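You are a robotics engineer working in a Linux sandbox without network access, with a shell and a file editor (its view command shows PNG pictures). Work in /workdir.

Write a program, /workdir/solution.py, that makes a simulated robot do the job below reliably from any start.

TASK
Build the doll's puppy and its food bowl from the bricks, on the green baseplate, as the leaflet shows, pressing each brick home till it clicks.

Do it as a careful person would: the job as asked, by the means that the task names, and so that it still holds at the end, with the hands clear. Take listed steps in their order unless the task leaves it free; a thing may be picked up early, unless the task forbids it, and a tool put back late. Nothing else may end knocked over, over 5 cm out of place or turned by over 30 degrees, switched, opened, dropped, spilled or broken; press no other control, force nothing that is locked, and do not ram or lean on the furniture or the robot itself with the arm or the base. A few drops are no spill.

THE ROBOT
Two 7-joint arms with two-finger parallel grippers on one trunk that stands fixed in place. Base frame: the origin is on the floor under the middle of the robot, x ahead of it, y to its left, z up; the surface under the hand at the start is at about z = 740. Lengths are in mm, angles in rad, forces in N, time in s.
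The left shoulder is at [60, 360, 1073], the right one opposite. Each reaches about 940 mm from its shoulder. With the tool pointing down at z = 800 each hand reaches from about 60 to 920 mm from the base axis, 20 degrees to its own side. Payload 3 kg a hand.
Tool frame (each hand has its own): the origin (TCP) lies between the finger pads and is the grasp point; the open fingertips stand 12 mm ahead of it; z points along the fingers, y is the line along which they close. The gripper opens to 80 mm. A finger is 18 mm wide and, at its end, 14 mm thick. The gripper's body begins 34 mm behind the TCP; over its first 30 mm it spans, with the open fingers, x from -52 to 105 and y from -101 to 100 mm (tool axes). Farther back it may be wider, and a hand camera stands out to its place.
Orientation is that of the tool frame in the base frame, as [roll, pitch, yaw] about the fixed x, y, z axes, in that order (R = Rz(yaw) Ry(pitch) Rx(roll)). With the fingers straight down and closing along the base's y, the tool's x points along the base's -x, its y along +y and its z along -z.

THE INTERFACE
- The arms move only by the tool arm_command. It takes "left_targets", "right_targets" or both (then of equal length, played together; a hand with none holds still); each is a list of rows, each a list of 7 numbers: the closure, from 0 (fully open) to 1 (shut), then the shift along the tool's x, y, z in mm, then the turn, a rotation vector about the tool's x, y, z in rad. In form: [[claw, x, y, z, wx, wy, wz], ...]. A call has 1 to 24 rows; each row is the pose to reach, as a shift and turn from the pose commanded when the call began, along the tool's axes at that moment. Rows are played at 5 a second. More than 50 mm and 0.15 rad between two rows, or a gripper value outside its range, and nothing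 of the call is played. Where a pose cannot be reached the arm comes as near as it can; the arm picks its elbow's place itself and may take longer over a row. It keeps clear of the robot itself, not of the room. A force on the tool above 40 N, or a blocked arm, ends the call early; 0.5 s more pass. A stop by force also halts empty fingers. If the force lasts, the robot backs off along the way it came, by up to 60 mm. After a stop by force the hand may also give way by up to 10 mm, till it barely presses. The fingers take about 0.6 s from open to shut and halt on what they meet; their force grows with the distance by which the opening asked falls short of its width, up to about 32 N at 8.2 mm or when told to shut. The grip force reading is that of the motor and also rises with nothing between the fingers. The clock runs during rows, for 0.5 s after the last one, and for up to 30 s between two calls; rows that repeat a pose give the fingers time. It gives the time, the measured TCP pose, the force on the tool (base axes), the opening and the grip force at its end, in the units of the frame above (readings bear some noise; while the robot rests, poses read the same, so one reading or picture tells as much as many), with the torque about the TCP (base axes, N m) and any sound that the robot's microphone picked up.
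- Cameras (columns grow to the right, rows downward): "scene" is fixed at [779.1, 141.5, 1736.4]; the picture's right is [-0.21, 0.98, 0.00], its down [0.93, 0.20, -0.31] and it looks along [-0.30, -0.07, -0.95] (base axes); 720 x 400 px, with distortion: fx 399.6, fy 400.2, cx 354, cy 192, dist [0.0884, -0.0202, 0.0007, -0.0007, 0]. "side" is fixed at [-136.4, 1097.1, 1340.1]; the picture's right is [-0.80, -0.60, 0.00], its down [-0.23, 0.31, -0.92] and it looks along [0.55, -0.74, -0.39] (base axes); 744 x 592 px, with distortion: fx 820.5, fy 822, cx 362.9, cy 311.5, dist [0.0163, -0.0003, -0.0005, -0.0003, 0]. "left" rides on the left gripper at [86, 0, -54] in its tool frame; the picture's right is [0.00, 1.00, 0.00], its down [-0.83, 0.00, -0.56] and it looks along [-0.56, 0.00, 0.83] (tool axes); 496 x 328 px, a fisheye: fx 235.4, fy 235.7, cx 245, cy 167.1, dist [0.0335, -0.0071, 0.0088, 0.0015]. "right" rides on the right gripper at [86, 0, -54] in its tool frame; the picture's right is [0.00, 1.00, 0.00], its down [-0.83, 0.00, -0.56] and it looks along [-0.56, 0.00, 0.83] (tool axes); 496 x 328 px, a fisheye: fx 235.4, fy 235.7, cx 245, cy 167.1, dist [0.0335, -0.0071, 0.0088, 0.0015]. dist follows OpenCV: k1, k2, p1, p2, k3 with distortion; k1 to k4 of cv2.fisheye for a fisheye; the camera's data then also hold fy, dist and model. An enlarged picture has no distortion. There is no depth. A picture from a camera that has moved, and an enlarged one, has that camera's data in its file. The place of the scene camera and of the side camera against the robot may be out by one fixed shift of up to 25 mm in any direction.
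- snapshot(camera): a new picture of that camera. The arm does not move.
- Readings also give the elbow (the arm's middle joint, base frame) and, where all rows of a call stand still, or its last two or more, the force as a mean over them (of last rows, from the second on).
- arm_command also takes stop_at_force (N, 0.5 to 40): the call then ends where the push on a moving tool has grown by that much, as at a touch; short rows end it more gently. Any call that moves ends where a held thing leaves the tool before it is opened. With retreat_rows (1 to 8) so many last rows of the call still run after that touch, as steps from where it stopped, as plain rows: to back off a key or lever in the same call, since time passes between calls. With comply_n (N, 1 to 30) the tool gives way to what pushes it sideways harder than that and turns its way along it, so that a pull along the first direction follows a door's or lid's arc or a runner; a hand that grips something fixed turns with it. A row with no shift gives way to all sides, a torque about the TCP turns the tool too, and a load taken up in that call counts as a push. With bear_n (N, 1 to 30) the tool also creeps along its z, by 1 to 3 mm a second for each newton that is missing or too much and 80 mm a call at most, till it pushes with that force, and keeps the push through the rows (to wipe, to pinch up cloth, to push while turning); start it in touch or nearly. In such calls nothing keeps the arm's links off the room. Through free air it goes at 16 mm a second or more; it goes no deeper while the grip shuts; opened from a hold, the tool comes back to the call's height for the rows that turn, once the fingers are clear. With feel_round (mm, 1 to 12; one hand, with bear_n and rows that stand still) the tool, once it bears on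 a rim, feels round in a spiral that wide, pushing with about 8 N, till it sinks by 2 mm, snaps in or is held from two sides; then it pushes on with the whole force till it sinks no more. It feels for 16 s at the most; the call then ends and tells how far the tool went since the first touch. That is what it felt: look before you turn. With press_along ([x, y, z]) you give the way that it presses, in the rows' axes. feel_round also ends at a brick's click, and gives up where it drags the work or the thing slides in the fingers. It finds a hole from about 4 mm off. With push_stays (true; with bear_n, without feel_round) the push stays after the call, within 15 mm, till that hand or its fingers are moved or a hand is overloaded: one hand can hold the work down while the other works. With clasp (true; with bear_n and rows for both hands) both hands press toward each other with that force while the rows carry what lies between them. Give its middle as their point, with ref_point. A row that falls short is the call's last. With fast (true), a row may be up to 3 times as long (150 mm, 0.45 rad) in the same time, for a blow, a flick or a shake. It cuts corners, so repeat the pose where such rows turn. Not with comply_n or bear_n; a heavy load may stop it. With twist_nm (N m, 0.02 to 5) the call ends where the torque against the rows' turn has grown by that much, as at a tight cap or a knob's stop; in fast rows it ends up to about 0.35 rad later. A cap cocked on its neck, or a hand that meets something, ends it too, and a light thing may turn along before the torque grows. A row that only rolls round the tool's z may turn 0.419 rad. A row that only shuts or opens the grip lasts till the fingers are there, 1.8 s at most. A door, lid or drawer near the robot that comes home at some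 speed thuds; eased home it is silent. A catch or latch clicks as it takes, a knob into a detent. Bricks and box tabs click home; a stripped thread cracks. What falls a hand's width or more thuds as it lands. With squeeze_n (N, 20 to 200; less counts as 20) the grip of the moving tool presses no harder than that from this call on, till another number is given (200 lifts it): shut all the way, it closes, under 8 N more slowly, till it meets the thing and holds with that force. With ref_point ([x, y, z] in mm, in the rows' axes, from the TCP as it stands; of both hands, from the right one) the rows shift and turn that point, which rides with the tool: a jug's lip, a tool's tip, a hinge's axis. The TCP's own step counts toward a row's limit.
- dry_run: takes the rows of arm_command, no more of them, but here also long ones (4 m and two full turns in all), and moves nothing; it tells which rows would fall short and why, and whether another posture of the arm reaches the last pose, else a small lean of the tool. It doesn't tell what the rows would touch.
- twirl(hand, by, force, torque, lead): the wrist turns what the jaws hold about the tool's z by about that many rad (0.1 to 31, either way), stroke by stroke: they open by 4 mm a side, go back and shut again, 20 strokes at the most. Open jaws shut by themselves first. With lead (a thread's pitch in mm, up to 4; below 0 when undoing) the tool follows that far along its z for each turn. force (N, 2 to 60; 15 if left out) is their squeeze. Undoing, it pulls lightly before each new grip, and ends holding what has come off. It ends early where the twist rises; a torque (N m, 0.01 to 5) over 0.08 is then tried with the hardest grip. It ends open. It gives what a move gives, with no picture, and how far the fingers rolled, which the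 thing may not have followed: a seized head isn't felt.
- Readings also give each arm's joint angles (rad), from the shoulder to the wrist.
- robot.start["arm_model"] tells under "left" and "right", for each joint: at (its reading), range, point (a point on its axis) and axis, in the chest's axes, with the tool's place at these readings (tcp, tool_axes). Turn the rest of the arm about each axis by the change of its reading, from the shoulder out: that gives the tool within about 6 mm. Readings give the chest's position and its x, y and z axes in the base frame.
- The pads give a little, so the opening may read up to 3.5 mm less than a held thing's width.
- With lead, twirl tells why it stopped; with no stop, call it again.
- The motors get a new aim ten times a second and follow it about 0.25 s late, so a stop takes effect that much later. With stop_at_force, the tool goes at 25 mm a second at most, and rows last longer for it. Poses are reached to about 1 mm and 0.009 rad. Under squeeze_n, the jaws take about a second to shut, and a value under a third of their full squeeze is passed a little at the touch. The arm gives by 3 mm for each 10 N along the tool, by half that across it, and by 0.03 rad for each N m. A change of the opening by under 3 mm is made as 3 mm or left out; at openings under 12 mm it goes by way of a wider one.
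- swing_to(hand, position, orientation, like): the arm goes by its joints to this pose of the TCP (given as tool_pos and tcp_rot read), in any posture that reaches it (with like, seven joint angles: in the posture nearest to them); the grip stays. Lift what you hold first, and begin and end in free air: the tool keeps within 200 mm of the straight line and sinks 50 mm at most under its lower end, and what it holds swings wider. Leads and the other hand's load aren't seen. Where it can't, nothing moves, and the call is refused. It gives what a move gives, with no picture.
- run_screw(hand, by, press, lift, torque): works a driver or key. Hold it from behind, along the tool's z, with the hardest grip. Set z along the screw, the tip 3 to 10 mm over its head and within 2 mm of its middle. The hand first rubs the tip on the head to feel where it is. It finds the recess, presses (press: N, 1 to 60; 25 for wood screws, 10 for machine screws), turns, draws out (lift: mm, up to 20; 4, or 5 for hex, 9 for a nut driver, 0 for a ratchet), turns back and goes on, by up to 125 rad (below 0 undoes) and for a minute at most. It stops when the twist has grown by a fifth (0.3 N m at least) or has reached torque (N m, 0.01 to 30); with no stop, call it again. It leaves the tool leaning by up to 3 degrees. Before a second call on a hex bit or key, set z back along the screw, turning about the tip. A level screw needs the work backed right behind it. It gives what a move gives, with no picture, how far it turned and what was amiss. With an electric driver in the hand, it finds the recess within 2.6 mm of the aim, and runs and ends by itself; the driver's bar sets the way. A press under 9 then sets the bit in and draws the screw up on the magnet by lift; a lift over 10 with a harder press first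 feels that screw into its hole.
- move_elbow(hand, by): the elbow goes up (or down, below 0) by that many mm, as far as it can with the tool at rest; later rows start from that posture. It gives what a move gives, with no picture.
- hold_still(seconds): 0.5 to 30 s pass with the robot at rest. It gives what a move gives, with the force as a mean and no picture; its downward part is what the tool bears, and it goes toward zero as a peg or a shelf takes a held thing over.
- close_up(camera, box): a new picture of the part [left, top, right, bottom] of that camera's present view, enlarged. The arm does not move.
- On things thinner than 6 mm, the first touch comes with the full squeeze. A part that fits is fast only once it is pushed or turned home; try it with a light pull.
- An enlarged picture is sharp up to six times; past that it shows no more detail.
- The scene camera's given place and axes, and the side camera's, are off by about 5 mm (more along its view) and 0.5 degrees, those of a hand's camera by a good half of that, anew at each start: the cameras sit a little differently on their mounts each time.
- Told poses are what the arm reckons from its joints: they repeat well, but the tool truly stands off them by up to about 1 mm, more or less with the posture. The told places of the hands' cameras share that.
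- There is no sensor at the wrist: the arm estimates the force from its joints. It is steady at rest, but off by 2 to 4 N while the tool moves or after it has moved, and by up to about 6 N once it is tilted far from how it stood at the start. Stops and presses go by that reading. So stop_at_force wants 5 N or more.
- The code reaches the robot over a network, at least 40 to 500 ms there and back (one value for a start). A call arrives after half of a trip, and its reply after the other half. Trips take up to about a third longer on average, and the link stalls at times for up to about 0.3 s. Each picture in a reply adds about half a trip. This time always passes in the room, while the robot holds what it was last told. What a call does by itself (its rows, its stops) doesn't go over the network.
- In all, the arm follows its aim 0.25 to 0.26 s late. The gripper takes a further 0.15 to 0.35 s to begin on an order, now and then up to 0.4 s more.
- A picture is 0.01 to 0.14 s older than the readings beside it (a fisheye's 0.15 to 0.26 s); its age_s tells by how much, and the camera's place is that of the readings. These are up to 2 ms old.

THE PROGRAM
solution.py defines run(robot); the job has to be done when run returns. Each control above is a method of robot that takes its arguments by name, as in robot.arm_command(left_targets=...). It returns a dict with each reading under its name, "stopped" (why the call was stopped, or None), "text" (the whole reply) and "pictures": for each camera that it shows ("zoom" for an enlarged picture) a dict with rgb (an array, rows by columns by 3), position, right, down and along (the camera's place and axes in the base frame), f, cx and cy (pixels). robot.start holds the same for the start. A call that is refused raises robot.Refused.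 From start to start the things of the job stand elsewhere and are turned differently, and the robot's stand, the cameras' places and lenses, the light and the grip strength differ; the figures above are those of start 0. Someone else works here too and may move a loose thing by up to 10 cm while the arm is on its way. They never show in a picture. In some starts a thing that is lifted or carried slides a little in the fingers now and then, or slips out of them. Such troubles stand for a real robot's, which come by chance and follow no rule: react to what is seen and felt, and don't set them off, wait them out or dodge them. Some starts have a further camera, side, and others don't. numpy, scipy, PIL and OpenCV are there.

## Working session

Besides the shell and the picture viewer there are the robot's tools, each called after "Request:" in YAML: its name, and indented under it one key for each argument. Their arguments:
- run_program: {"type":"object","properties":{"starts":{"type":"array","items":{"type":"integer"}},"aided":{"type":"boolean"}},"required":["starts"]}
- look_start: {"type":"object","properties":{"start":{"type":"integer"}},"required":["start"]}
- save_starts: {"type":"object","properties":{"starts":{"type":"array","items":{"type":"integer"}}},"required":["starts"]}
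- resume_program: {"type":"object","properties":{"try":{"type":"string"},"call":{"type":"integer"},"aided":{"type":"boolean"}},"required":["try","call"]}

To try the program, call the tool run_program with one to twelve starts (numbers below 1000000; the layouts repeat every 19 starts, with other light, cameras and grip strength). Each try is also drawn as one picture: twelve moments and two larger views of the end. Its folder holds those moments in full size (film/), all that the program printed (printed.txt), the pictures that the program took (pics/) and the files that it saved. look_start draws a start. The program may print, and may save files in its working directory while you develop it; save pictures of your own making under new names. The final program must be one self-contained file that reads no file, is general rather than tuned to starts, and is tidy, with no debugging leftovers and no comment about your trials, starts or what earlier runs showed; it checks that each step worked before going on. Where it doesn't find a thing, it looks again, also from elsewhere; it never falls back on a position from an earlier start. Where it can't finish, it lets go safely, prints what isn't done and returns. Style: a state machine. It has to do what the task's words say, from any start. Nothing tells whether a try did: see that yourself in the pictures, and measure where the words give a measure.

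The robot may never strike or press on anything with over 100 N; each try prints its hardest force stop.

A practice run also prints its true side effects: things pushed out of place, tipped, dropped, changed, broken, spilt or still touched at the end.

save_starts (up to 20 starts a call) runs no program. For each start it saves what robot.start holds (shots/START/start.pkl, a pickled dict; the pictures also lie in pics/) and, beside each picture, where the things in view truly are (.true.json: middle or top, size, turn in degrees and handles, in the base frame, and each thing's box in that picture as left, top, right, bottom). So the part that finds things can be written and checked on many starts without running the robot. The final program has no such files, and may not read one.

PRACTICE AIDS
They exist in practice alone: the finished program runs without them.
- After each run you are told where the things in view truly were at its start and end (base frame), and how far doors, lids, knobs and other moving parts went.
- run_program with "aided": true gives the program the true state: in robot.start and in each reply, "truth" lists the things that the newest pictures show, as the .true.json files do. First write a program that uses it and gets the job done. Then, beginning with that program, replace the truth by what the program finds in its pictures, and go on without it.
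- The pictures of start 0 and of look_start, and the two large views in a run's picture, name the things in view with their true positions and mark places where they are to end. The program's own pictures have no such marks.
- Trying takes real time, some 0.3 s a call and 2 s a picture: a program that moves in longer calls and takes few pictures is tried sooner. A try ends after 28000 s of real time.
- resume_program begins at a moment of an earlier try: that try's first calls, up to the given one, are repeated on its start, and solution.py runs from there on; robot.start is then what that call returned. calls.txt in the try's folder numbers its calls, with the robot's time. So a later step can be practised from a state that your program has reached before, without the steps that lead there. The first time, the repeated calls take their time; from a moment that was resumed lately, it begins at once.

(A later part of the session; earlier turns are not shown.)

Request:
run_program:
  starts: [82,86,87,88,89,90,91,92,93,94,95,96]

```text
start 82: the program ran to its end; ended at 1044 s after 838 calls; force stops 0; side effects: none; picture: runs/053_start82/film.png
truly, at the start (base frame, mm): green base plate middle [561.0, 52.0, 745.0], turned -89.0 degrees; white two-by-two brick middle [684.0, -121.0, 752.0], turned -3.0 degrees; white two-by-two brick middle [653.0, 372.0, 752.0], turned -144.0 degrees; orange two-by-two brick middle [535.0, 354.0, 752.0], turned 45.0 degrees; orange two-by-two brick middle [568.0, -201.0, 752.0], turned -146.0 degrees; blue two-by-two brick middle [441.0, 56.0, 752.0], turned 61.0 degrees; yellow two-by-two building tile middle [468.0, -37.0, 743.0], turned 84.0 degrees; white two-by-six building plate middle [628.0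, 267.0, 745.0], turned -22.0 degrees; orange two-by-four brick middle [686.0, -36.0, 752.0], turned -65.0 degrees; white two-by-two brick middle [640.0, -219.0, 752.0], turned -44.0 degrees; brown two-by-two building tile middle [534.0, 236.0, 743.0], turned -123.0 degrees; orange two-by-two sloped brick middle [652.0, 52.0, 752.0], turned 140.0 degrees; red two-by-two building plate middle [450.0, 196.0, 745.0], turned 168.0 degrees; white two-by-three brick middle [508.0, 428.0, 752.0], turned 155.0 degrees; orange two-by-four building plate middle [418.0, -143.0, 745.0], turned -89.0 degrees; black one-by-two building tile middle [551.0, 180.0, 743.0], turned -71.0 degrees
truly, at the end (base frame, mm): green base plate middle [557.0, 51.0, 745.0], turned -87.0 degrees; white two-by-two brick middle [556.0, 67.0, 803.0], turned 93.0 degrees; white two-by-two brick middle [556.0, 67.0, 758.0], turned -87.0 degrees; orange two-by-two brick middle [556.0, 67.0, 777.0], turned 93.0 degrees; orange two-by-two brick middle [557.0, 67.0, 854.0], turned -87.0 degrees; blue two-by-two brick middle [586.0, 117.0, 758.0], turned 93.0 degrees; yellow two-by-two building tile middle [586.0, 117.0, 769.0], turned 93.0 degrees; white two-by-six building plate middle [558.0, 35.0, 790.0], turned -87.0 degrees; orange two-by-four brick middle [559.0, 19.0, 803.0], turned -87.0 degrees; white two-by-two brick middle [560.0, 3.0, 758.0], turned 3.0 degrees; brown two-by-two building tile middle [558.0, 35.0, 814.0], turned -177.0 degrees; orange two-by-two sloped brick middle [560.0, 3.0, 822.0], turned 93.0 degrees; red two-by-two building plate middle [556.0, 67.0, 816.0], turned 93.0 degrees; white two-by-three brick middle [556.0, 75.0, 829.0], turned 93.0 degrees; orange two-by-four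 building plate middle [557.0, 67.0, 841.0], turned 3.0 degrees; black one-by-two building tile middle [555.0, 91.0, 839.0], turned -177.0 degrees
approach: the left hand was stopped in row 7 (left hand): the held thing left the tool; the commanded pose is now the measured one
a piece is loose on its seat
align: the black 1x2 tile does not go in

start 86: the program ran to its end; ended at 839 s after 722 calls; force stops 0; side effects: none; picture: runs/053_start86/film.png
truly, at the start (base frame, mm): green base plate middle [536.0, -84.0, 745.0], turned 166.0 degrees; white two-by-two brick middle [664.0, -91.0, 752.0], turned 108.0 degrees; white two-by-two brick middle [562.0, 366.0, 752.0], turned -131.0 degrees; orange two-by-two brick middle [636.0, 87.0, 752.0], turned -145.0 degrees; orange two-by-two brick middle [480.0, -365.0, 752.0], turned 31.0 degrees; blue two-by-two brick middle [687.0, 169.0, 752.0], turned 0.0 degrees; yellow two-by-two building tile middle [540.0, -262.0, 743.0], turned 120.0 degrees; white two-by-six building plate middle [511.0, 281.0, 745.0], turned 144.0 degrees; orange two-by-four brick middle [447.0, -211.0, 752.0], turned 160.0 degrees; white two-by-two brick middle [695.0, -281.0, 752.0], turned 163.0 degrees; brown two-by-two building tile middle [500.0, 199.0, 743.0], turned -40.0 degrees; orange two-by-two sloped brick middle [463.0, 38.0, 752.0], turned 7.0 degrees; red two-by-two building plate middle [403.0, -101.0, 745.0], turned -83.0 degrees; white two-by-three brick middle [557.0, 35.0, 752.0], turned 10.0 degrees; orange two-by-four building plate middle [635.0, -398.0, 745.0], turned -38.0 degrees; black one-by-two building tile middle [500.0, 131.0, 743.0], turned -100.0 degrees
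truly, at the end (base frame, mm): green base plate middle [537.0, -83.0, 745.0], turned 165.0 degrees; white two-by-two brick middle [584.0, -95.0, 758.0], turned -105.0 degrees; white two-by-two brick middle [522.0, -79.0, 758.0], turned -105.0 degrees; orange two-by-two brick middle [522.0, -79.0, 854.0], turned -105.0 degrees; orange two-by-two brick middle [584.0, -95.0, 777.0], turned 165.0 degrees; blue two-by-two brick middle [484.0, -35.0, 758.0], turned 165.0 degrees; yellow two-by-two building tile middle [484.0, -35.0, 769.0], turned -105.0 degrees; white two-by-six building plate middle [553.0, -87.0, 790.0], turned 165.0 degrees; orange two-by-four brick middle [568.0, -91.0, 803.0], turned 165.0 degrees; white two-by-two brick middle [522.0, -79.0, 803.0], turned 165.0 degrees; brown two-by-two building tile middle [553.0, -87.0, 814.0], turned -15.0 degrees; orange two-by-two sloped brick middle [584.0, -95.0, 822.0], turned 165.0 degrees; red two-by-two building plate middle [522.0, -79.0, 816.0], turned 75.0 degrees; white two-by-three brick middle [514.0, -77.0, 829.0], turned -15.0 degrees; orange two-by-four building plate middle [522.0, -79.0, 867.0], turned 75.0 degrees; black one-by-two building tile middle [499.0, -73.0, 839.0], turned -105.0 degrees

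start 87: the program ran to its end; ended at 1309 s after 734 calls; force stops 0; side effects: none; picture: runs/053_start87/film.png
truly, at the start (base frame, mm): green base plate middle [558.0, -118.0, 745.0], turned -90.0 degrees; white two-by-two brick middle [577.0, -383.0, 752.0], turned 1.0 degrees; white two-by-two brick middle [584.0, 133.0, 752.0], turned -47.0 degrees; orange two-by-two brick middle [521.0, 70.0, 752.0], turned -11.0 degrees; orange two-by-two brick middle [504.0, -333.0, 752.0], turned -69.0 degrees; blue two-by-two brick middle [681.0, 199.0, 752.0], turned 165.0 degrees; yellow two-by-two building tile middle [626.0, -446.0, 743.0], turned -104.0 degrees; white two-by-six building plate middle [432.0, 0.0, 745.0], turned -155.0 degrees; orange two-by-four brick middle [423.0, -232.0, 752.0], turned 75.0 degrees; white two-by-two brick middle [674.0, -171.0, 752.0], turned 134.0 degrees; brown two-by-two building tile middle [618.0, 34.0, 743.0], turned 69.0 degrees; orange two-by-two sloped brick middle [464.0, 224.0, 752.0], turned -13.0 degrees; red two-by-two building plate middle [425.0, -148.0, 745.0], turned -99.0 degrees; white two-by-three brick middle [661.0, -86.0, 752.0], turned -73.0 degrees; orange two-by-four building plate middle [538.0, -472.0, 745.0], turned 173.0 degrees; black one-by-two building tile middle [472.0, 77.0, 743.0], turned -69.0 degrees
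truly, at the end (base frame, mm): green base plate middle [550.0, -114.0, 745.0], turned -91.0 degrees; white two-by-two brick middle [551.0, -66.0, 758.0], turned 179.0 degrees; white two-by-two brick middle [550.0, -130.0, 758.0], turned 179.0 degrees; orange two-by-two brick middle [551.0, -130.0, 854.0], turned 89.0 degrees; orange two-by-two brick middle [551.0, -66.0, 777.0], turned 89.0 degrees; blue two-by-two brick middle [518.0, -177.0, 758.0], turned -1.0 degrees; yellow two-by-two building tile middle [518.0, -177.0, 769.0], turned -1.0 degrees; white two-by-six building plate middle [551.0, -98.0, 790.0], turned -91.0 degrees; orange two-by-four brick middle [551.0, -82.0, 803.0], turned 89.0 degrees; white two-by-two brick middle [551.0, -130.0, 803.0], turned 179.0 degrees; brown two-by-two building tile middle [551.0, -98.0, 814.0], turned 89.0 degrees; orange two-by-two sloped brick middle [552.0, -66.0, 822.0], turned -91.0 degrees; red two-by-two building plate middle [551.0, -130.0, 816.0], turned -1.0 degrees; white two-by-three brick middle [551.0, -138.0, 829.0], turned -91.0 degrees; orange two-by-four building plate middle [551.0, -130.0, 867.0], turned -1.0 degrees; black one-by-two building tile middle [551.0, -154.0, 839.0], turned -1.0 degrees
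approach: the left hand was stopped in row 19 (left hand): the held thing left the tool; the commanded pose is now the measured one

start 88: the program ran to its end; ended at 1084 s after 817 calls; force stops 0; side effects: none; picture: runs/053_start88/film.png
truly, at the start (base frame, mm): green base plate middle [532.0, 93.0, 745.0], turned 83.0 degrees; white two-by-two brick middle [604.0, -152.0, 752.0], turned -57.0 degrees; white two-by-two brick middle [485.0, 265.0, 752.0], turned 6.0 degrees; orange two-by-two brick middle [432.0, 467.0, 752.0], turned 30.0 degrees; orange two-by-two brick middle [686.0, 122.0, 752.0], turned -31.0 degrees; blue two-by-two brick middle [711.0, -19.0, 752.0], turned -5.0 degrees; yellow two-by-two building tile middle [410.0, -227.0, 743.0], turned -34.0 degrees; white two-by-six building plate middle [525.0, 418.0, 745.0], turned -138.0 degrees; orange two-by-four brick middle [508.0, -265.0, 752.0], turned -6.0 degrees; white two-by-two brick middle [580.0, -229.0, 752.0], turned -85.0 degrees; brown two-by-two building tile middle [429.0, 219.0, 743.0], turned 135.0 degrees; orange two-by-two sloped brick middle [630.0, 155.0, 752.0], turned -90.0 degrees; red two-by-two building plate middle [499.0, -144.0, 745.0], turned -131.0 degrees; white two-by-three brick middle [492.0, -43.0, 752.0], turned -131.0 degrees; orange two-by-four building plate middle [611.0, -76.0, 745.0], turned -168.0 degrees; black one-by-two building tile middle [690.0, 267.0, 743.0], turned 83.0 degrees
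truly, at the end (base frame, mm): green base plate middle [527.0, 91.0, 745.0], turned 82.0 degrees; white two-by-two brick middle [524.0, 75.0, 758.0], turned 82.0 degrees; white two-by-two brick middle [534.0, 139.0, 758.0], turned 172.0 degrees; orange two-by-two brick middle [524.0, 76.0, 854.0], turned -98.0 degrees; orange two-by-two brick middle [525.0, 76.0, 777.0], turned 171.0 degrees; blue two-by-two brick middle [486.0, 33.0, 758.0], turned 172.0 degrees; yellow two-by-two building tile middle [486.0, 33.0, 769.0], turned 82.0 degrees; white two-by-six building plate middle [529.0, 107.0, 790.0], turned 82.0 degrees; orange two-by-four brick middle [531.0, 123.0, 803.0], turned 82.0 degrees; white two-by-two brick middle [524.0, 76.0, 803.0], turned -98.0 degrees; brown two-by-two building tile middle [529.0, 107.0, 814.0], turned 82.0 degrees; orange two-by-two sloped brick middle [534.0, 139.0, 822.0], turned -98.0 degrees; red two-by-two building plate middle [524.0, 76.0, 816.0], turned -98.0 degrees; white two-by-three brick middle [523.0, 68.0, 829.0], turned -98.0 degrees; orange two-by-four building plate middle [524.0, 76.0, 841.0], turned 172.0 degrees; black one-by-two building tile middle [521.0, 52.0, 839.0], turned -8.0 degrees
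approach: the left hand was stopped in row 19 (left hand): the held thing left the tool; the commanded pose is now the measured one
approach: the left hand was stopped in row 22 (left hand): the held thing left the tool; the commanded pose is now the measured one

start 89: the program ran to its end; ended at 415 s after 328 calls; force stops 0; side effects: none; picture: runs/053_start89/film.png
truly, at the start (base frame, mm): green base plate middle [635.0, 82.0, 745.0], turned 46.0 degrees; white two-by-two brick middle [429.0, -304.0, 752.0], turned 40.0 degrees; white two-by-two brick middle [390.0, 277.0, 752.0], turned -30.0 degrees; orange two-by-two brick middle [420.0, 90.0, 752.0], turned -98.0 degrees; orange two-by-two brick middle [434.0, -200.0, 752.0], turned 112.0 degrees; blue two-by-two brick middle [582.0, 208.0, 752.0], turned -13.0 degrees; yellow two-by-two building tile middle [569.0, -135.0, 743.0], turned -75.0 degrees; white two-by-six building plate middle [403.0, 458.0, 745.0], turned 126.0 degrees; orange two-by-four brick middle [545.0, -205.0, 752.0], turned 55.0 degrees; white two-by-two brick middle [505.0, 119.0, 752.0], turned -44.0 degrees; brown two-by-two building tile middle [568.0, 404.0, 743.0], turned -157.0 degrees; orange two-by-two sloped brick middle [605.0, 306.0, 752.0], turned -110.0 degrees; red two-by-two building plate middle [473.0, -108.0, 745.0], turned -123.0 degrees; white two-by-three brick middle [458.0, 256.0, 752.0], turned 45.0 degrees; orange two-by-four building plate middle [634.0, -50.0, 745.0], turned 18.0 degrees; black one-by-two building tile middle [487.0, 18.0, 743.0], turned 18.0 degrees
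truly, at the end (base frame, mm): green base plate middle [635.0, 82.0, 745.0], turned 46.0 degrees; white two-by-two brick middle [429.0, -304.0, 752.0], turned 40.0 degrees; white two-by-two brick middle [390.0, 277.0, 752.0], turned -30.0 degrees; orange two-by-two brick middle [420.0, 90.0, 752.0], turned -98.0 degrees; orange two-by-two brick middle [434.0, -200.0, 752.0], turned 112.0 degrees; blue two-by-two brick middle [582.0, 208.0, 752.0], turned -13.0 degrees; yellow two-by-two building tile middle [569.0, -135.0, 743.0], turned -75.0 degrees; white two-by-six building plate middle [403.0, 458.0, 745.0], turned 126.0 degrees; orange two-by-four brick middle [545.0, -205.0, 752.0], turned 55.0 degrees; white two-by-two brick middle [505.0, 119.0, 752.0], turned -44.0 degrees; brown two-by-two building tile middle [568.0, 404.0, 743.0], turned -157.0 degrees; orange two-by-two sloped brick middle [605.0, 306.0, 752.0], turned -110.0 degrees; red two-by-two building plate middle [473.0, -108.0, 745.0], turned -123.0 degrees; white two-by-three brick middle [458.0, 256.0, 752.0], turned 45.0 degrees; orange two-by-four building plate middle [634.0, -50.0, 745.0], turned 18.0 degrees; black one-by-two building tile middle [487.0, 18.0, 743.0], turned 18.0 degrees
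grasp: the fingers did not close on the white 2x2 brick
recover: the right hand fell short
recover: the right hand fell short
recover: the right hand fell short
recover: the right hand fell short
recover: the right hand fell short
recover: the right hand fell short
recover: the right hand fell short
recover: the right hand fell short
recover: the right hand fell short
recover: the right hand fell short
recover: the right hand fell short
recover: the right hand fell short
recover: the right hand fell short
recover: the right hand fell short
recover: the right hand fell short
recover: the right hand fell short
recover: the right hand fell short
recover: the right hand fell short
recover: the right hand fell short
recover: the right hand fell short
recover: the right hand fell short
recover: the right hand fell short
recover: the right hand fell short
recover: the right hand fell short
recover: the right hand fell short
recover: the right hand fell short
recover: the right hand fell short
recover: the right hand fell short
recover: the right hand fell short
recover: the right hand fell short
recover: the right hand fell short
recover: the right hand fell short
recover: the right hand fell short
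recover: the right hand fell short
recover: the right hand fell short
recover: the right hand fell short
recover: the right hand fell short
recover: the right hand fell short
recover: the right hand fell short
recover: the right hand fell short
recover: the right hand fell short
recover: the right hand fell short
recover: the right hand fell short
not done: step 2, white 2x2 brick
not done: step 2, white 2x2 brick
not done: step 3, orange 2x2 brick
not done: step 3, orange 2x2 brick
not done: step 4, blue 2x2 brick
not done: step 4, yellow 2x2 tile
not done: step 5, white 2x6 plate
not done: step 6, orange 2x4 brick
not done: step 6, white 2x2 brick
not done: step 7, brown 2x2 tile
not done: step 7, red 2x2 plate
not done: step 7, orange sloped brick
not done: step 8, white 2x3 brick
not done: step 9, orange 2x4 plate
not done: step 9, black 1x2 tile
not done: step 10, orange 2x2 brick
not done: step 10, brown 1x2 brick
not done: step 10, brown 1x2 brick
not done: step 11, orange 2x4 plate
not done: step 11, pink 2x2 plate

start 90: the program ran to its end; ended at 738 s after 656 calls; force stops 0; side effects: none; picture: runs/053_start90/film.png
truly, at the start (base frame, mm): green base plate middle [546.0, 91.0, 745.0], turned -93.0 degrees; white two-by-two brick middle [474.0, -192.0, 752.0], turned -168.0 degrees; white two-by-two brick middle [451.0, 446.0, 752.0], turned -169.0 degrees; orange two-by-two brick middle [523.0, 492.0, 752.0], turned -134.0 degrees; orange two-by-two brick middle [537.0, -249.0, 752.0], turned -94.0 degrees; blue two-by-two brick middle [492.0, 298.0, 752.0], turned -126.0 degrees; yellow two-by-two building tile middle [449.0, -73.0, 743.0], turned -70.0 degrees; white two-by-six building plate middle [699.0, 335.0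, 745.0], turned -163.0 degrees; orange two-by-four brick middle [388.0, -22.0, 752.0], turned -80.0 degrees; white two-by-two brick middle [429.0, -278.0, 752.0], turned -111.0 degrees; brown two-by-two building tile middle [654.0, 410.0, 743.0], turned 172.0 degrees; orange two-by-two sloped brick middle [599.0, 414.0, 752.0], turned 122.0 degrees; red two-by-two building plate middle [645.0, 139.0, 745.0], turned 38.0 degrees; white two-by-three brick middle [589.0, 309.0, 752.0], turned 164.0 degrees; orange two-by-four building plate middle [537.0, -98.0, 745.0], turned -4.0 degrees; black one-by-two building tile middle [443.0, 80.0, 743.0], turned 98.0 degrees
truly, at the end (base frame, mm): green base plate middle [545.0, 91.0, 745.0], turned -92.0 degrees; white two-by-two brick middle [546.0, 107.0, 758.0], turned -92.0 degrees; white two-by-two brick middle [546.0, 107.0, 803.0], turned -2.0 degrees; orange two-by-two brick middle [546.0, 107.0, 854.0], turned -92.0 degrees; orange two-by-two brick middle [546.0, 107.0, 777.0], turned -2.0 degrees; blue two-by-two brick middle [580.0, 154.0, 758.0], turned -92.0 degrees; yellow two-by-two building tile middle [580.0, 154.0, 769.0], turned -2.0 degrees; white two-by-six building plate middle [545.0, 75.0, 790.0], turned 88.0 degrees; orange two-by-four brick middle [544.0, 59.0, 803.0], turned -92.0 degrees; white two-by-two brick middle [543.0, 43.0, 758.0], turned -92.0 degrees; brown two-by-two building tile middle [544.0, 75.0, 814.0], turned 88.0 degrees; orange two-by-two sloped brick middle [543.0, 43.0, 822.0], turned 88.0 degrees; red two-by-two building plate middle [546.0, 107.0, 816.0], turned 87.0 degrees; white two-by-three brick middle [546.0, 115.0, 829.0], turned 88.0 degrees; orange two-by-four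 building plate middle [546.0, 107.0, 841.0], turned -2.0 degrees; black one-by-two building tile middle [547.0, 131.0, 839.0], turned -3.0 degrees

start 91: the program ran to its end; ended at 854 s after 676 calls; force stops 0; side effects: none; picture: runs/053_start91/film.png
truly, at the start (base frame, mm): green base plate middle [650.0, 68.0, 745.0], turned 83.0 degrees; white two-by-two brick middle [514.0, -95.0, 752.0], turned -176.0 degrees; white two-by-two brick middle [631.0, 359.0, 752.0], turned 101.0 degrees; orange two-by-two brick middle [852.0, 261.0, 752.0], turned 155.0 degrees; orange two-by-two brick middle [762.0, -128.0, 752.0], turned 94.0 degrees; blue two-by-two brick middle [663.0, 201.0, 752.0], turned -153.0 degrees; yellow two-by-two building tile middle [591.0, -103.0, 743.0], turned 59.0 degrees; white two-by-six building plate middle [767.0, 326.0, 745.0], turned -169.0 degrees; orange two-by-four brick middle [766.0, 106.0, 752.0], turned -81.0 degrees; white two-by-two brick middle [518.0, 12.0, 752.0], turned 78.0 degrees; brown two-by-two building tile middle [646.0, 530.0, 743.0], turned -51.0 degrees; orange two-by-two sloped brick middle [547.0, 431.0, 752.0], turned -117.0 degrees; red two-by-two building plate middle [781.0, 234.0, 745.0], turned 144.0 degrees; white two-by-three brick middle [872.0, 372.0, 752.0], turned -178.0 degrees; orange two-by-four building plate middle [750.0, -20.0, 745.0], turned 110.0 degrees; black one-by-two building tile middle [608.0, 259.0, 743.0], turned 116.0 degrees
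truly, at the end (base frame, mm): green base plate middle [644.0, 65.0, 745.0], turned 85.0 degrees; white two-by-two brick middle [642.0, 49.0, 758.0], turned 85.0 degrees; white two-by-two brick middle [642.0, 49.0, 803.0], turned 85.0 degrees; orange two-by-two brick middle [642.0, 49.0, 854.0], turned 85.0 degrees; orange two-by-two brick middle [642.0, 49.0, 777.0], turned -5.0 degrees; blue two-by-two brick middle [606.0, 5.0, 758.0], turned 85.0 degrees; yellow two-by-two building tile middle [606.0, 5.0, 769.0], turned 175.0 degrees; white two-by-six building plate middle [645.0, 81.0, 790.0], turned 85.0 degrees; orange two-by-four brick middle [647.0, 97.0, 803.0], turned 85.0 degrees; white two-by-two brick middle [648.0, 113.0, 758.0], turned 175.0 degrees; brown two-by-two building tile middle [645.0, 81.0, 814.0], turned -95.0 degrees; orange two-by-two sloped brick middle [648.0, 113.0, 822.0], turned -95.0 degrees; red two-by-two building plate middle [642.0, 49.0, 816.0], turned 85.0 degrees; white two-by-three brick middle [642.0, 41.0, 829.0], turned 85.0 degrees; orange two-by-four building plate middle [642.0, 49.0, 867.0], turned 175.0 degrees; black one-by-two building tile middle [640.0, 25.0, 839.0], turned -5.0 degrees
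reach: the brown 1x2 brick is not where it was

start 92: the program ran to its end; ended at 938 s after 765 calls; force stops 0; side effects: none; picture: runs/053_start92/film.png
truly, at the start (base frame, mm): green base plate middle [680.0, 70.0, 745.0], turned 172.0 degrees; white two-by-two brick middle [645.0, -144.0, 752.0], turned -160.0 degrees; white two-by-two brick middle [456.0, 128.0, 752.0], turned -84.0 degrees; orange two-by-two brick middle [674.0, 166.0, 752.0], turned -160.0 degrees; orange two-by-two brick middle [441.0, -315.0, 752.0], turned -33.0 degrees; blue two-by-two brick middle [631.0, 416.0, 752.0], turned -55.0 degrees; yellow two-by-two building tile middle [590.0, -110.0, 743.0], turned 13.0 degrees; white two-by-six building plate middle [818.0, 266.0, 745.0], turned 89.0 degrees; orange two-by-four brick middle [492.0, 62.0, 752.0], turned -97.0 degrees; white two-by-two brick middle [712.0, -264.0, 752.0], turned -68.0 degrees; brown two-by-two building tile middle [449.0, 470.0, 743.0], turned 130.0 degrees; orange two-by-two sloped brick middle [742.0, -33.0, 752.0], turned -155.0 degrees; red two-by-two building plate middle [512.0, -292.0, 745.0], turned -124.0 degrees; white two-by-three brick middle [446.0, 301.0, 752.0], turned 62.0 degrees; orange two-by-four building plate middle [479.0, -230.0, 745.0], turned -164.0 degrees; black one-by-two building tile middle [607.0, 351.0, 743.0], turned -27.0 degrees
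truly, at the end (base frame, mm): green base plate middle [676.0, 67.0, 745.0], turned 174.0 degrees; white two-by-two brick middle [660.0, 69.0, 758.0], turned -6.0 degrees; white two-by-two brick middle [723.0, 62.0, 758.0], turned -6.0 degrees; orange two-by-two brick middle [723.0, 62.0, 777.0], turned -96.0 degrees; orange two-by-two brick middle [660.0, 69.0, 777.0], turned 84.0 degrees; blue two-by-two brick middle [615.0, 106.0, 758.0], turned -6.0 degrees; yellow two-by-two building tile middle [615.0, 106.0, 769.0], turned 84.0 degrees; white two-by-six building plate middle [692.0, 66.0, 790.0], turned 174.0 degrees; orange two-by-four brick middle [707.0, 64.0, 803.0], turned -6.0 degrees; white two-by-two brick middle [660.0, 69.0, 803.0], turned 84.0 degrees; brown two-by-two building tile middle [692.0, 66.0, 814.0], turned -96.0 degrees; orange two-by-two sloped brick middle [723.0, 62.0, 822.0], turned 174.0 degrees; red two-by-two building plate middle [660.0, 69.0, 816.0], turned -6.0 degrees; white two-by-three brick middle [652.0, 70.0, 829.0], turned -6.0 degrees; orange two-by-four building plate middle [660.0, 69.0, 867.0], turned -96.0 degrees; black one-by-two building tile middle [636.0, 72.0, 839.0], turned -96.0 degrees

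start 93: the program ran to its end; ended at 943 s after 719 calls; force stops 0; side effects: none; picture: runs/053_start93/film.png
truly, at the start (base frame, mm): green base plate middle [528.0, -7.0, 745.0], turned 7.0 degrees; white two-by-two brick middle [391.0, -21.0, 752.0], turned 132.0 degrees; white two-by-two brick middle [477.0, 337.0, 752.0], turned -63.0 degrees; orange two-by-two brick middle [635.0, 329.0, 752.0], turned -108.0 degrees; orange two-by-two brick middle [412.0, -151.0, 752.0], turned 28.0 degrees; blue two-by-two brick middle [616.0, 251.0, 752.0], turned -134.0 degrees; yellow two-by-two building tile middle [676.0, -297.0, 743.0], turned -92.0 degrees; white two-by-six building plate middle [655.0, 153.0, 745.0], turned -50.0 degrees; orange two-by-four brick middle [564.0, -169.0, 752.0], turned -127.0 degrees; white two-by-two brick middle [671.0, 46.0, 752.0], turned -159.0 degrees; brown two-by-two building tile middle [522.0, 198.0, 743.0], turned 125.0 degrees; orange two-by-two sloped brick middle [459.0, 277.0, 752.0], turned -171.0 degrees; red two-by-two building plate middle [649.0, -172.0, 745.0], turned 34.0 degrees; white two-by-three brick middle [721.0, 434.0, 752.0], turned 11.0 degrees; orange two-by-four building plate middle [517.0, 94.0, 745.0], turned -173.0 degrees; black one-by-two building tile middle [529.0, 282.0, 743.0], turned -127.0 degrees
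truly, at the end (base frame, mm): green base plate middle [525.0, -7.0, 745.0], turned 7.0 degrees; white two-by-two brick middle [509.0, -8.0, 803.0], turned 97.0 degrees; white two-by-two brick middle [573.0, -1.0, 758.0], turned 7.0 degrees; orange two-by-two brick middle [509.0, -8.0, 854.0], turned -83.0 degrees; orange two-by-two brick middle [573.0, -1.0, 777.0], turned 97.0 degrees; blue two-by-two brick middle [458.0, 17.0, 758.0], turned -83.0 degrees; yellow two-by-two building tile middle [458.0, 17.0, 769.0], turned 7.0 degrees; white two-by-six building plate middle [541.0, -4.0, 790.0], turned 7.0 degrees; orange two-by-four brick middle [557.0, -2.0, 803.0], turned 7.0 degrees; white two-by-two brick middle [509.0, -8.0, 758.0], turned -83.0 degrees; brown two-by-two building tile middle [541.0, -5.0, 814.0], turned -173.0 degrees; orange two-by-two sloped brick middle [573.0, -1.0, 822.0], turned -173.0 degrees; red two-by-two building plate middle [509.0, -8.0, 816.0], turned -173.0 degrees; white two-by-three brick middle [501.0, -9.0, 829.0], turned -173.0 degrees; orange two-by-four building plate middle [509.0, -8.0, 841.0], turned 97.0 degrees; black one-by-two building tile middle [486.0, -11.0, 839.0], turned -83.0 degrees
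reach: the orange 2x2 brick is not where it was
approach: the right hand was stopped in row 13 (right hand): the held thing left the tool; the commanded pose is now the measured one

start 94: the program ran to its end; ended at 1471 s after 913 calls; force stops 0; side effects: none; picture: runs/053_start94/film.png
truly, at the start (base frame, mm): green base plate middle [692.0, 90.0, 745.0], turned -97.0 degrees; white two-by-two brick middle [653.0, -282.0, 752.0], turned -2.0 degrees; white two-by-two brick middle [656.0, 219.0, 752.0], turned 70.0 degrees; orange two-by-two brick middle [600.0, 427.0, 752.0], turned 169.0 degrees; orange two-by-two brick middle [658.0, -57.0, 752.0], turned -6.0 degrees; blue two-by-two brick middle [784.0, 162.0, 752.0], turned -103.0 degrees; yellow two-by-two building tile middle [840.0, 65.0, 743.0], turned 75.0 degrees; white two-by-six building plate middle [667.0, 393.0, 745.0], turned -75.0 degrees; orange two-by-four brick middle [563.0, -40.0, 752.0], turned -60.0 degrees; white two-by-two brick middle [570.0, -163.0, 752.0], turned -122.0 degrees; brown two-by-two building tile middle [938.0, 336.0, 743.0], turned -169.0 degrees; orange two-by-two sloped brick middle [794.0, 220.0, 752.0], turned 134.0 degrees; red two-by-two building plate middle [778.0, -242.0, 745.0], turned 39.0 degrees; white two-by-three brick middle [559.0, 102.0, 752.0], turned 75.0 degrees; orange two-by-four building plate middle [812.0, -162.0, 745.0], turned -35.0 degrees; black one-by-two building tile middle [549.0, 400.0, 743.0], turned 39.0 degrees
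truly, at the end (base frame, mm): green base plate middle [689.0, 90.0, 745.0], turned -96.0 degrees; white two-by-two brick middle [687.0, 74.0, 803.0], turned -6.0 degrees; white two-by-two brick middle [694.0, 138.0, 758.0], turned -96.0 degrees; orange two-by-two brick middle [694.0, 138.0, 777.0], turned -6.0 degrees; orange two-by-two brick middle [687.0, 74.0, 777.0], turned 84.0 degrees; blue two-by-two brick middle [650.0, 30.0, 758.0], turned 84.0 degrees; yellow two-by-two building tile middle [650.0, 30.0, 769.0], turned -96.0 degrees; white two-by-six building plate middle [691.0, 106.0, 790.0], turned -96.0 degrees; orange two-by-four brick middle [693.0, 122.0, 803.0], turned -96.0 degrees; white two-by-two brick middle [687.0, 75.0, 758.0], turned -6.0 degrees; brown two-by-two building tile middle [691.0, 106.0, 814.0], turned 174.0 degrees; orange two-by-two sloped brick middle [695.0, 138.0, 822.0], turned -96.0 degrees; red two-by-two building plate middle [687.0, 74.0, 816.0], turned 84.0 degrees; white two-by-three brick middle [687.0, 66.0, 829.0], turned -96.0 degrees; orange two-by-four building plate middle [688.0, 74.0, 841.0], turned -6.0 degrees; black one-by-two building tile middle [685.0, 51.0, 839.0], turned -6.0 degrees
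reach: the white 2x2 brick is not where it was
approach: the right hand was stopped in row 12 (right hand): the held thing left the tool; the commanded pose is now the measured one
approach: the left hand was stopped in row 12 (left hand): the held thing left the tool; the commanded pose is now the measured one
approach: the left hand was stopped in row 12 (left hand): the held thing left the tool; the commanded pose is now the measured one
approach: the left hand was stopped in row 8 (left hand): the held thing left the tool; the commanded pose is now the measured one

start 95: the program ran to its end; ended at 1152 s after 671 calls; force stops 0; side effects: none; picture: runs/053_start95/film.png
truly, at the start (base frame, mm): green base plate middle [515.0, -1.0, 745.0], turned -92.0 degrees; white two-by-two brick middle [478.0, -201.0, 752.0], turned -103.0 degrees; white two-by-two brick middle [554.0, 225.0, 752.0], turned -82.0 degrees; orange two-by-two brick middle [575.0, 158.0, 752.0], turned 146.0 degrees; orange two-by-two brick middle [628.0, -25.0, 752.0], turned 45.0 degrees; blue two-by-two brick middle [697.0, 10.0, 752.0], turned 172.0 degrees; yellow two-by-two building tile middle [678.0, -105.0, 743.0], turned 102.0 degrees; white two-by-six building plate middle [660.0, 362.0, 745.0], turned -41.0 degrees; orange two-by-four brick middle [568.0, -157.0, 752.0], turned 1.0 degrees; white two-by-two brick middle [426.0, -96.0, 752.0], turned -166.0 degrees; brown two-by-two building tile middle [531.0, 363.0, 743.0], turned 177.0 degrees; orange two-by-two sloped brick middle [515.0, 283.0, 752.0], turned -138.0 degrees; red two-by-two building plate middle [400.0, 18.0, 745.0], turned -73.0 degrees; white two-by-three brick middle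 [708.0, 95.0, 752.0], turned -91.0 degrees; orange two-by-four building plate middle [453.0, 204.0, 745.0], turned -159.0 degrees; black one-by-two building tile middle [712.0, 473.0, 743.0], turned 57.0 degrees
truly, at the end (base frame, mm): green base plate middle [512.0, 3.0, 745.0], turned -92.0 degrees; white two-by-two brick middle [511.0, -13.0, 758.0], turned -2.0 degrees; white two-by-two brick middle [511.0, -13.0, 803.0], turned -92.0 degrees; orange two-by-two brick middle [513.0, 51.0, 777.0], turned -2.0 degrees; orange two-by-two brick middle [511.0, -13.0, 777.0], turned -92.0 degrees; blue two-by-two brick middle [477.0, -59.0, 758.0], turned 88.0 degrees; yellow two-by-two building tile middle [477.0, -59.0, 769.0], turned -92.0 degrees; white two-by-six building plate middle [512.0, 19.0, 790.0], turned -92.0 degrees; orange two-by-four brick middle [513.0, 35.0, 803.0], turned 88.0 degrees; white two-by-two brick middle [513.0, 51.0, 758.0], turned 88.0 degrees; brown two-by-two building tile middle [512.0, 19.0, 814.0], turned 88.0 degrees; orange two-by-two sloped brick middle [513.0, 51.0, 822.0], turned -92.0 degrees; red two-by-two building plate middle [511.0, -13.0, 816.0], turned 178.0 degrees; white two-by-three brick middle [511.0, -21.0, 829.0], turned 88.0 degrees; orange two-by-four building plate middle [511.0, -13.0, 841.0], turned 178.0 degrees; black one-by-two building tile middle [510.0, -37.0, 839.0], turned -2.0 degrees
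reach: the white 2x2 brick is not where it was

start 96: the program ran to its end; ended at 1081 s after 700 calls; force stops 0; side effects: none; picture: runs/053_start96/film.png
truly, at the start (base frame, mm): green base plate middle [701.0, -99.0, 745.0], turned -91.0 degrees; white two-by-two brick middle [799.0, -195.0, 752.0], turned 95.0 degrees; white two-by-two brick middle [712.0, 384.0, 752.0], turned -94.0 degrees; orange two-by-two brick middle [590.0, 120.0, 752.0], turned -29.0 degrees; orange two-by-two brick middle [578.0, -89.0, 752.0], turned -51.0 degrees; blue two-by-two brick middle [615.0, 187.0, 752.0], turned 84.0 degrees; yellow two-by-two building tile middle [669.0, -218.0, 743.0], turned 57.0 degrees; white two-by-six building plate middle [789.0, 24.0, 745.0], turned 87.0 degrees; orange two-by-four brick middle [555.0, -386.0, 752.0], turned -165.0 degrees; white two-by-two brick middle [586.0, -229.0, 752.0], turned 7.0 degrees; brown two-by-two building tile middle [781.0, 309.0, 743.0], turned -21.0 degrees; orange two-by-two sloped brick middle [724.0, 151.0, 752.0], turned 95.0 degrees; red two-by-two building plate middle [503.0, 145.0, 745.0], turned 179.0 degrees; white two-by-three brick middle [712.0, 57.0, 752.0], turned -175.0 degrees; orange two-by-four building plate middle [505.0, -200.0, 745.0], turned 173.0 degrees; black one-by-two building tile middle [640.0, 53.0, 743.0], turned 41.0 degrees
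truly, at the end (base frame, mm): green base plate middle [695.0, -99.0, 745.0], turned -91.0 degrees; white two-by-two brick middle [694.0, -115.0, 758.0], turned -1.0 degrees; white two-by-two brick middle [695.0, -115.0, 803.0], turned 179.0 degrees; orange two-by-two brick middle [695.0, -115.0, 854.0], turned 89.0 degrees; orange two-by-two brick middle [694.0, -115.0, 777.0], turned 89.0 degrees; blue two-by-two brick middle [662.0, -162.0, 758.0], turned 179.0 degrees; yellow two-by-two building tile middle [662.0, -162.0, 769.0], turned 179.0 degrees; white two-by-six building plate middle [695.0, -83.0, 790.0], turned 89.0 degrees; orange two-by-four brick middle [695.0, -67.0, 803.0], turned 89.0 degrees; white two-by-two brick middle [695.0, -51.0, 758.0], turned -91.0 degrees; brown two-by-two building tile middle [695.0, -83.0, 814.0], turned -91.0 degrees; orange two-by-two sloped brick middle [696.0, -51.0, 822.0], turned -91.0 degrees; red two-by-two building plate middle [695.0, -115.0, 816.0], turned 179.0 degrees; white two-by-three brick middle [695.0, -123.0, 829.0], turned 89.0 degrees; orange two-by-four building plate middle [695.0, -115.0, 841.0], turned 179.0 degrees; black one-by-two building tile middle [695.0, -139.0, 839.0], turned 179.0 degrees
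```

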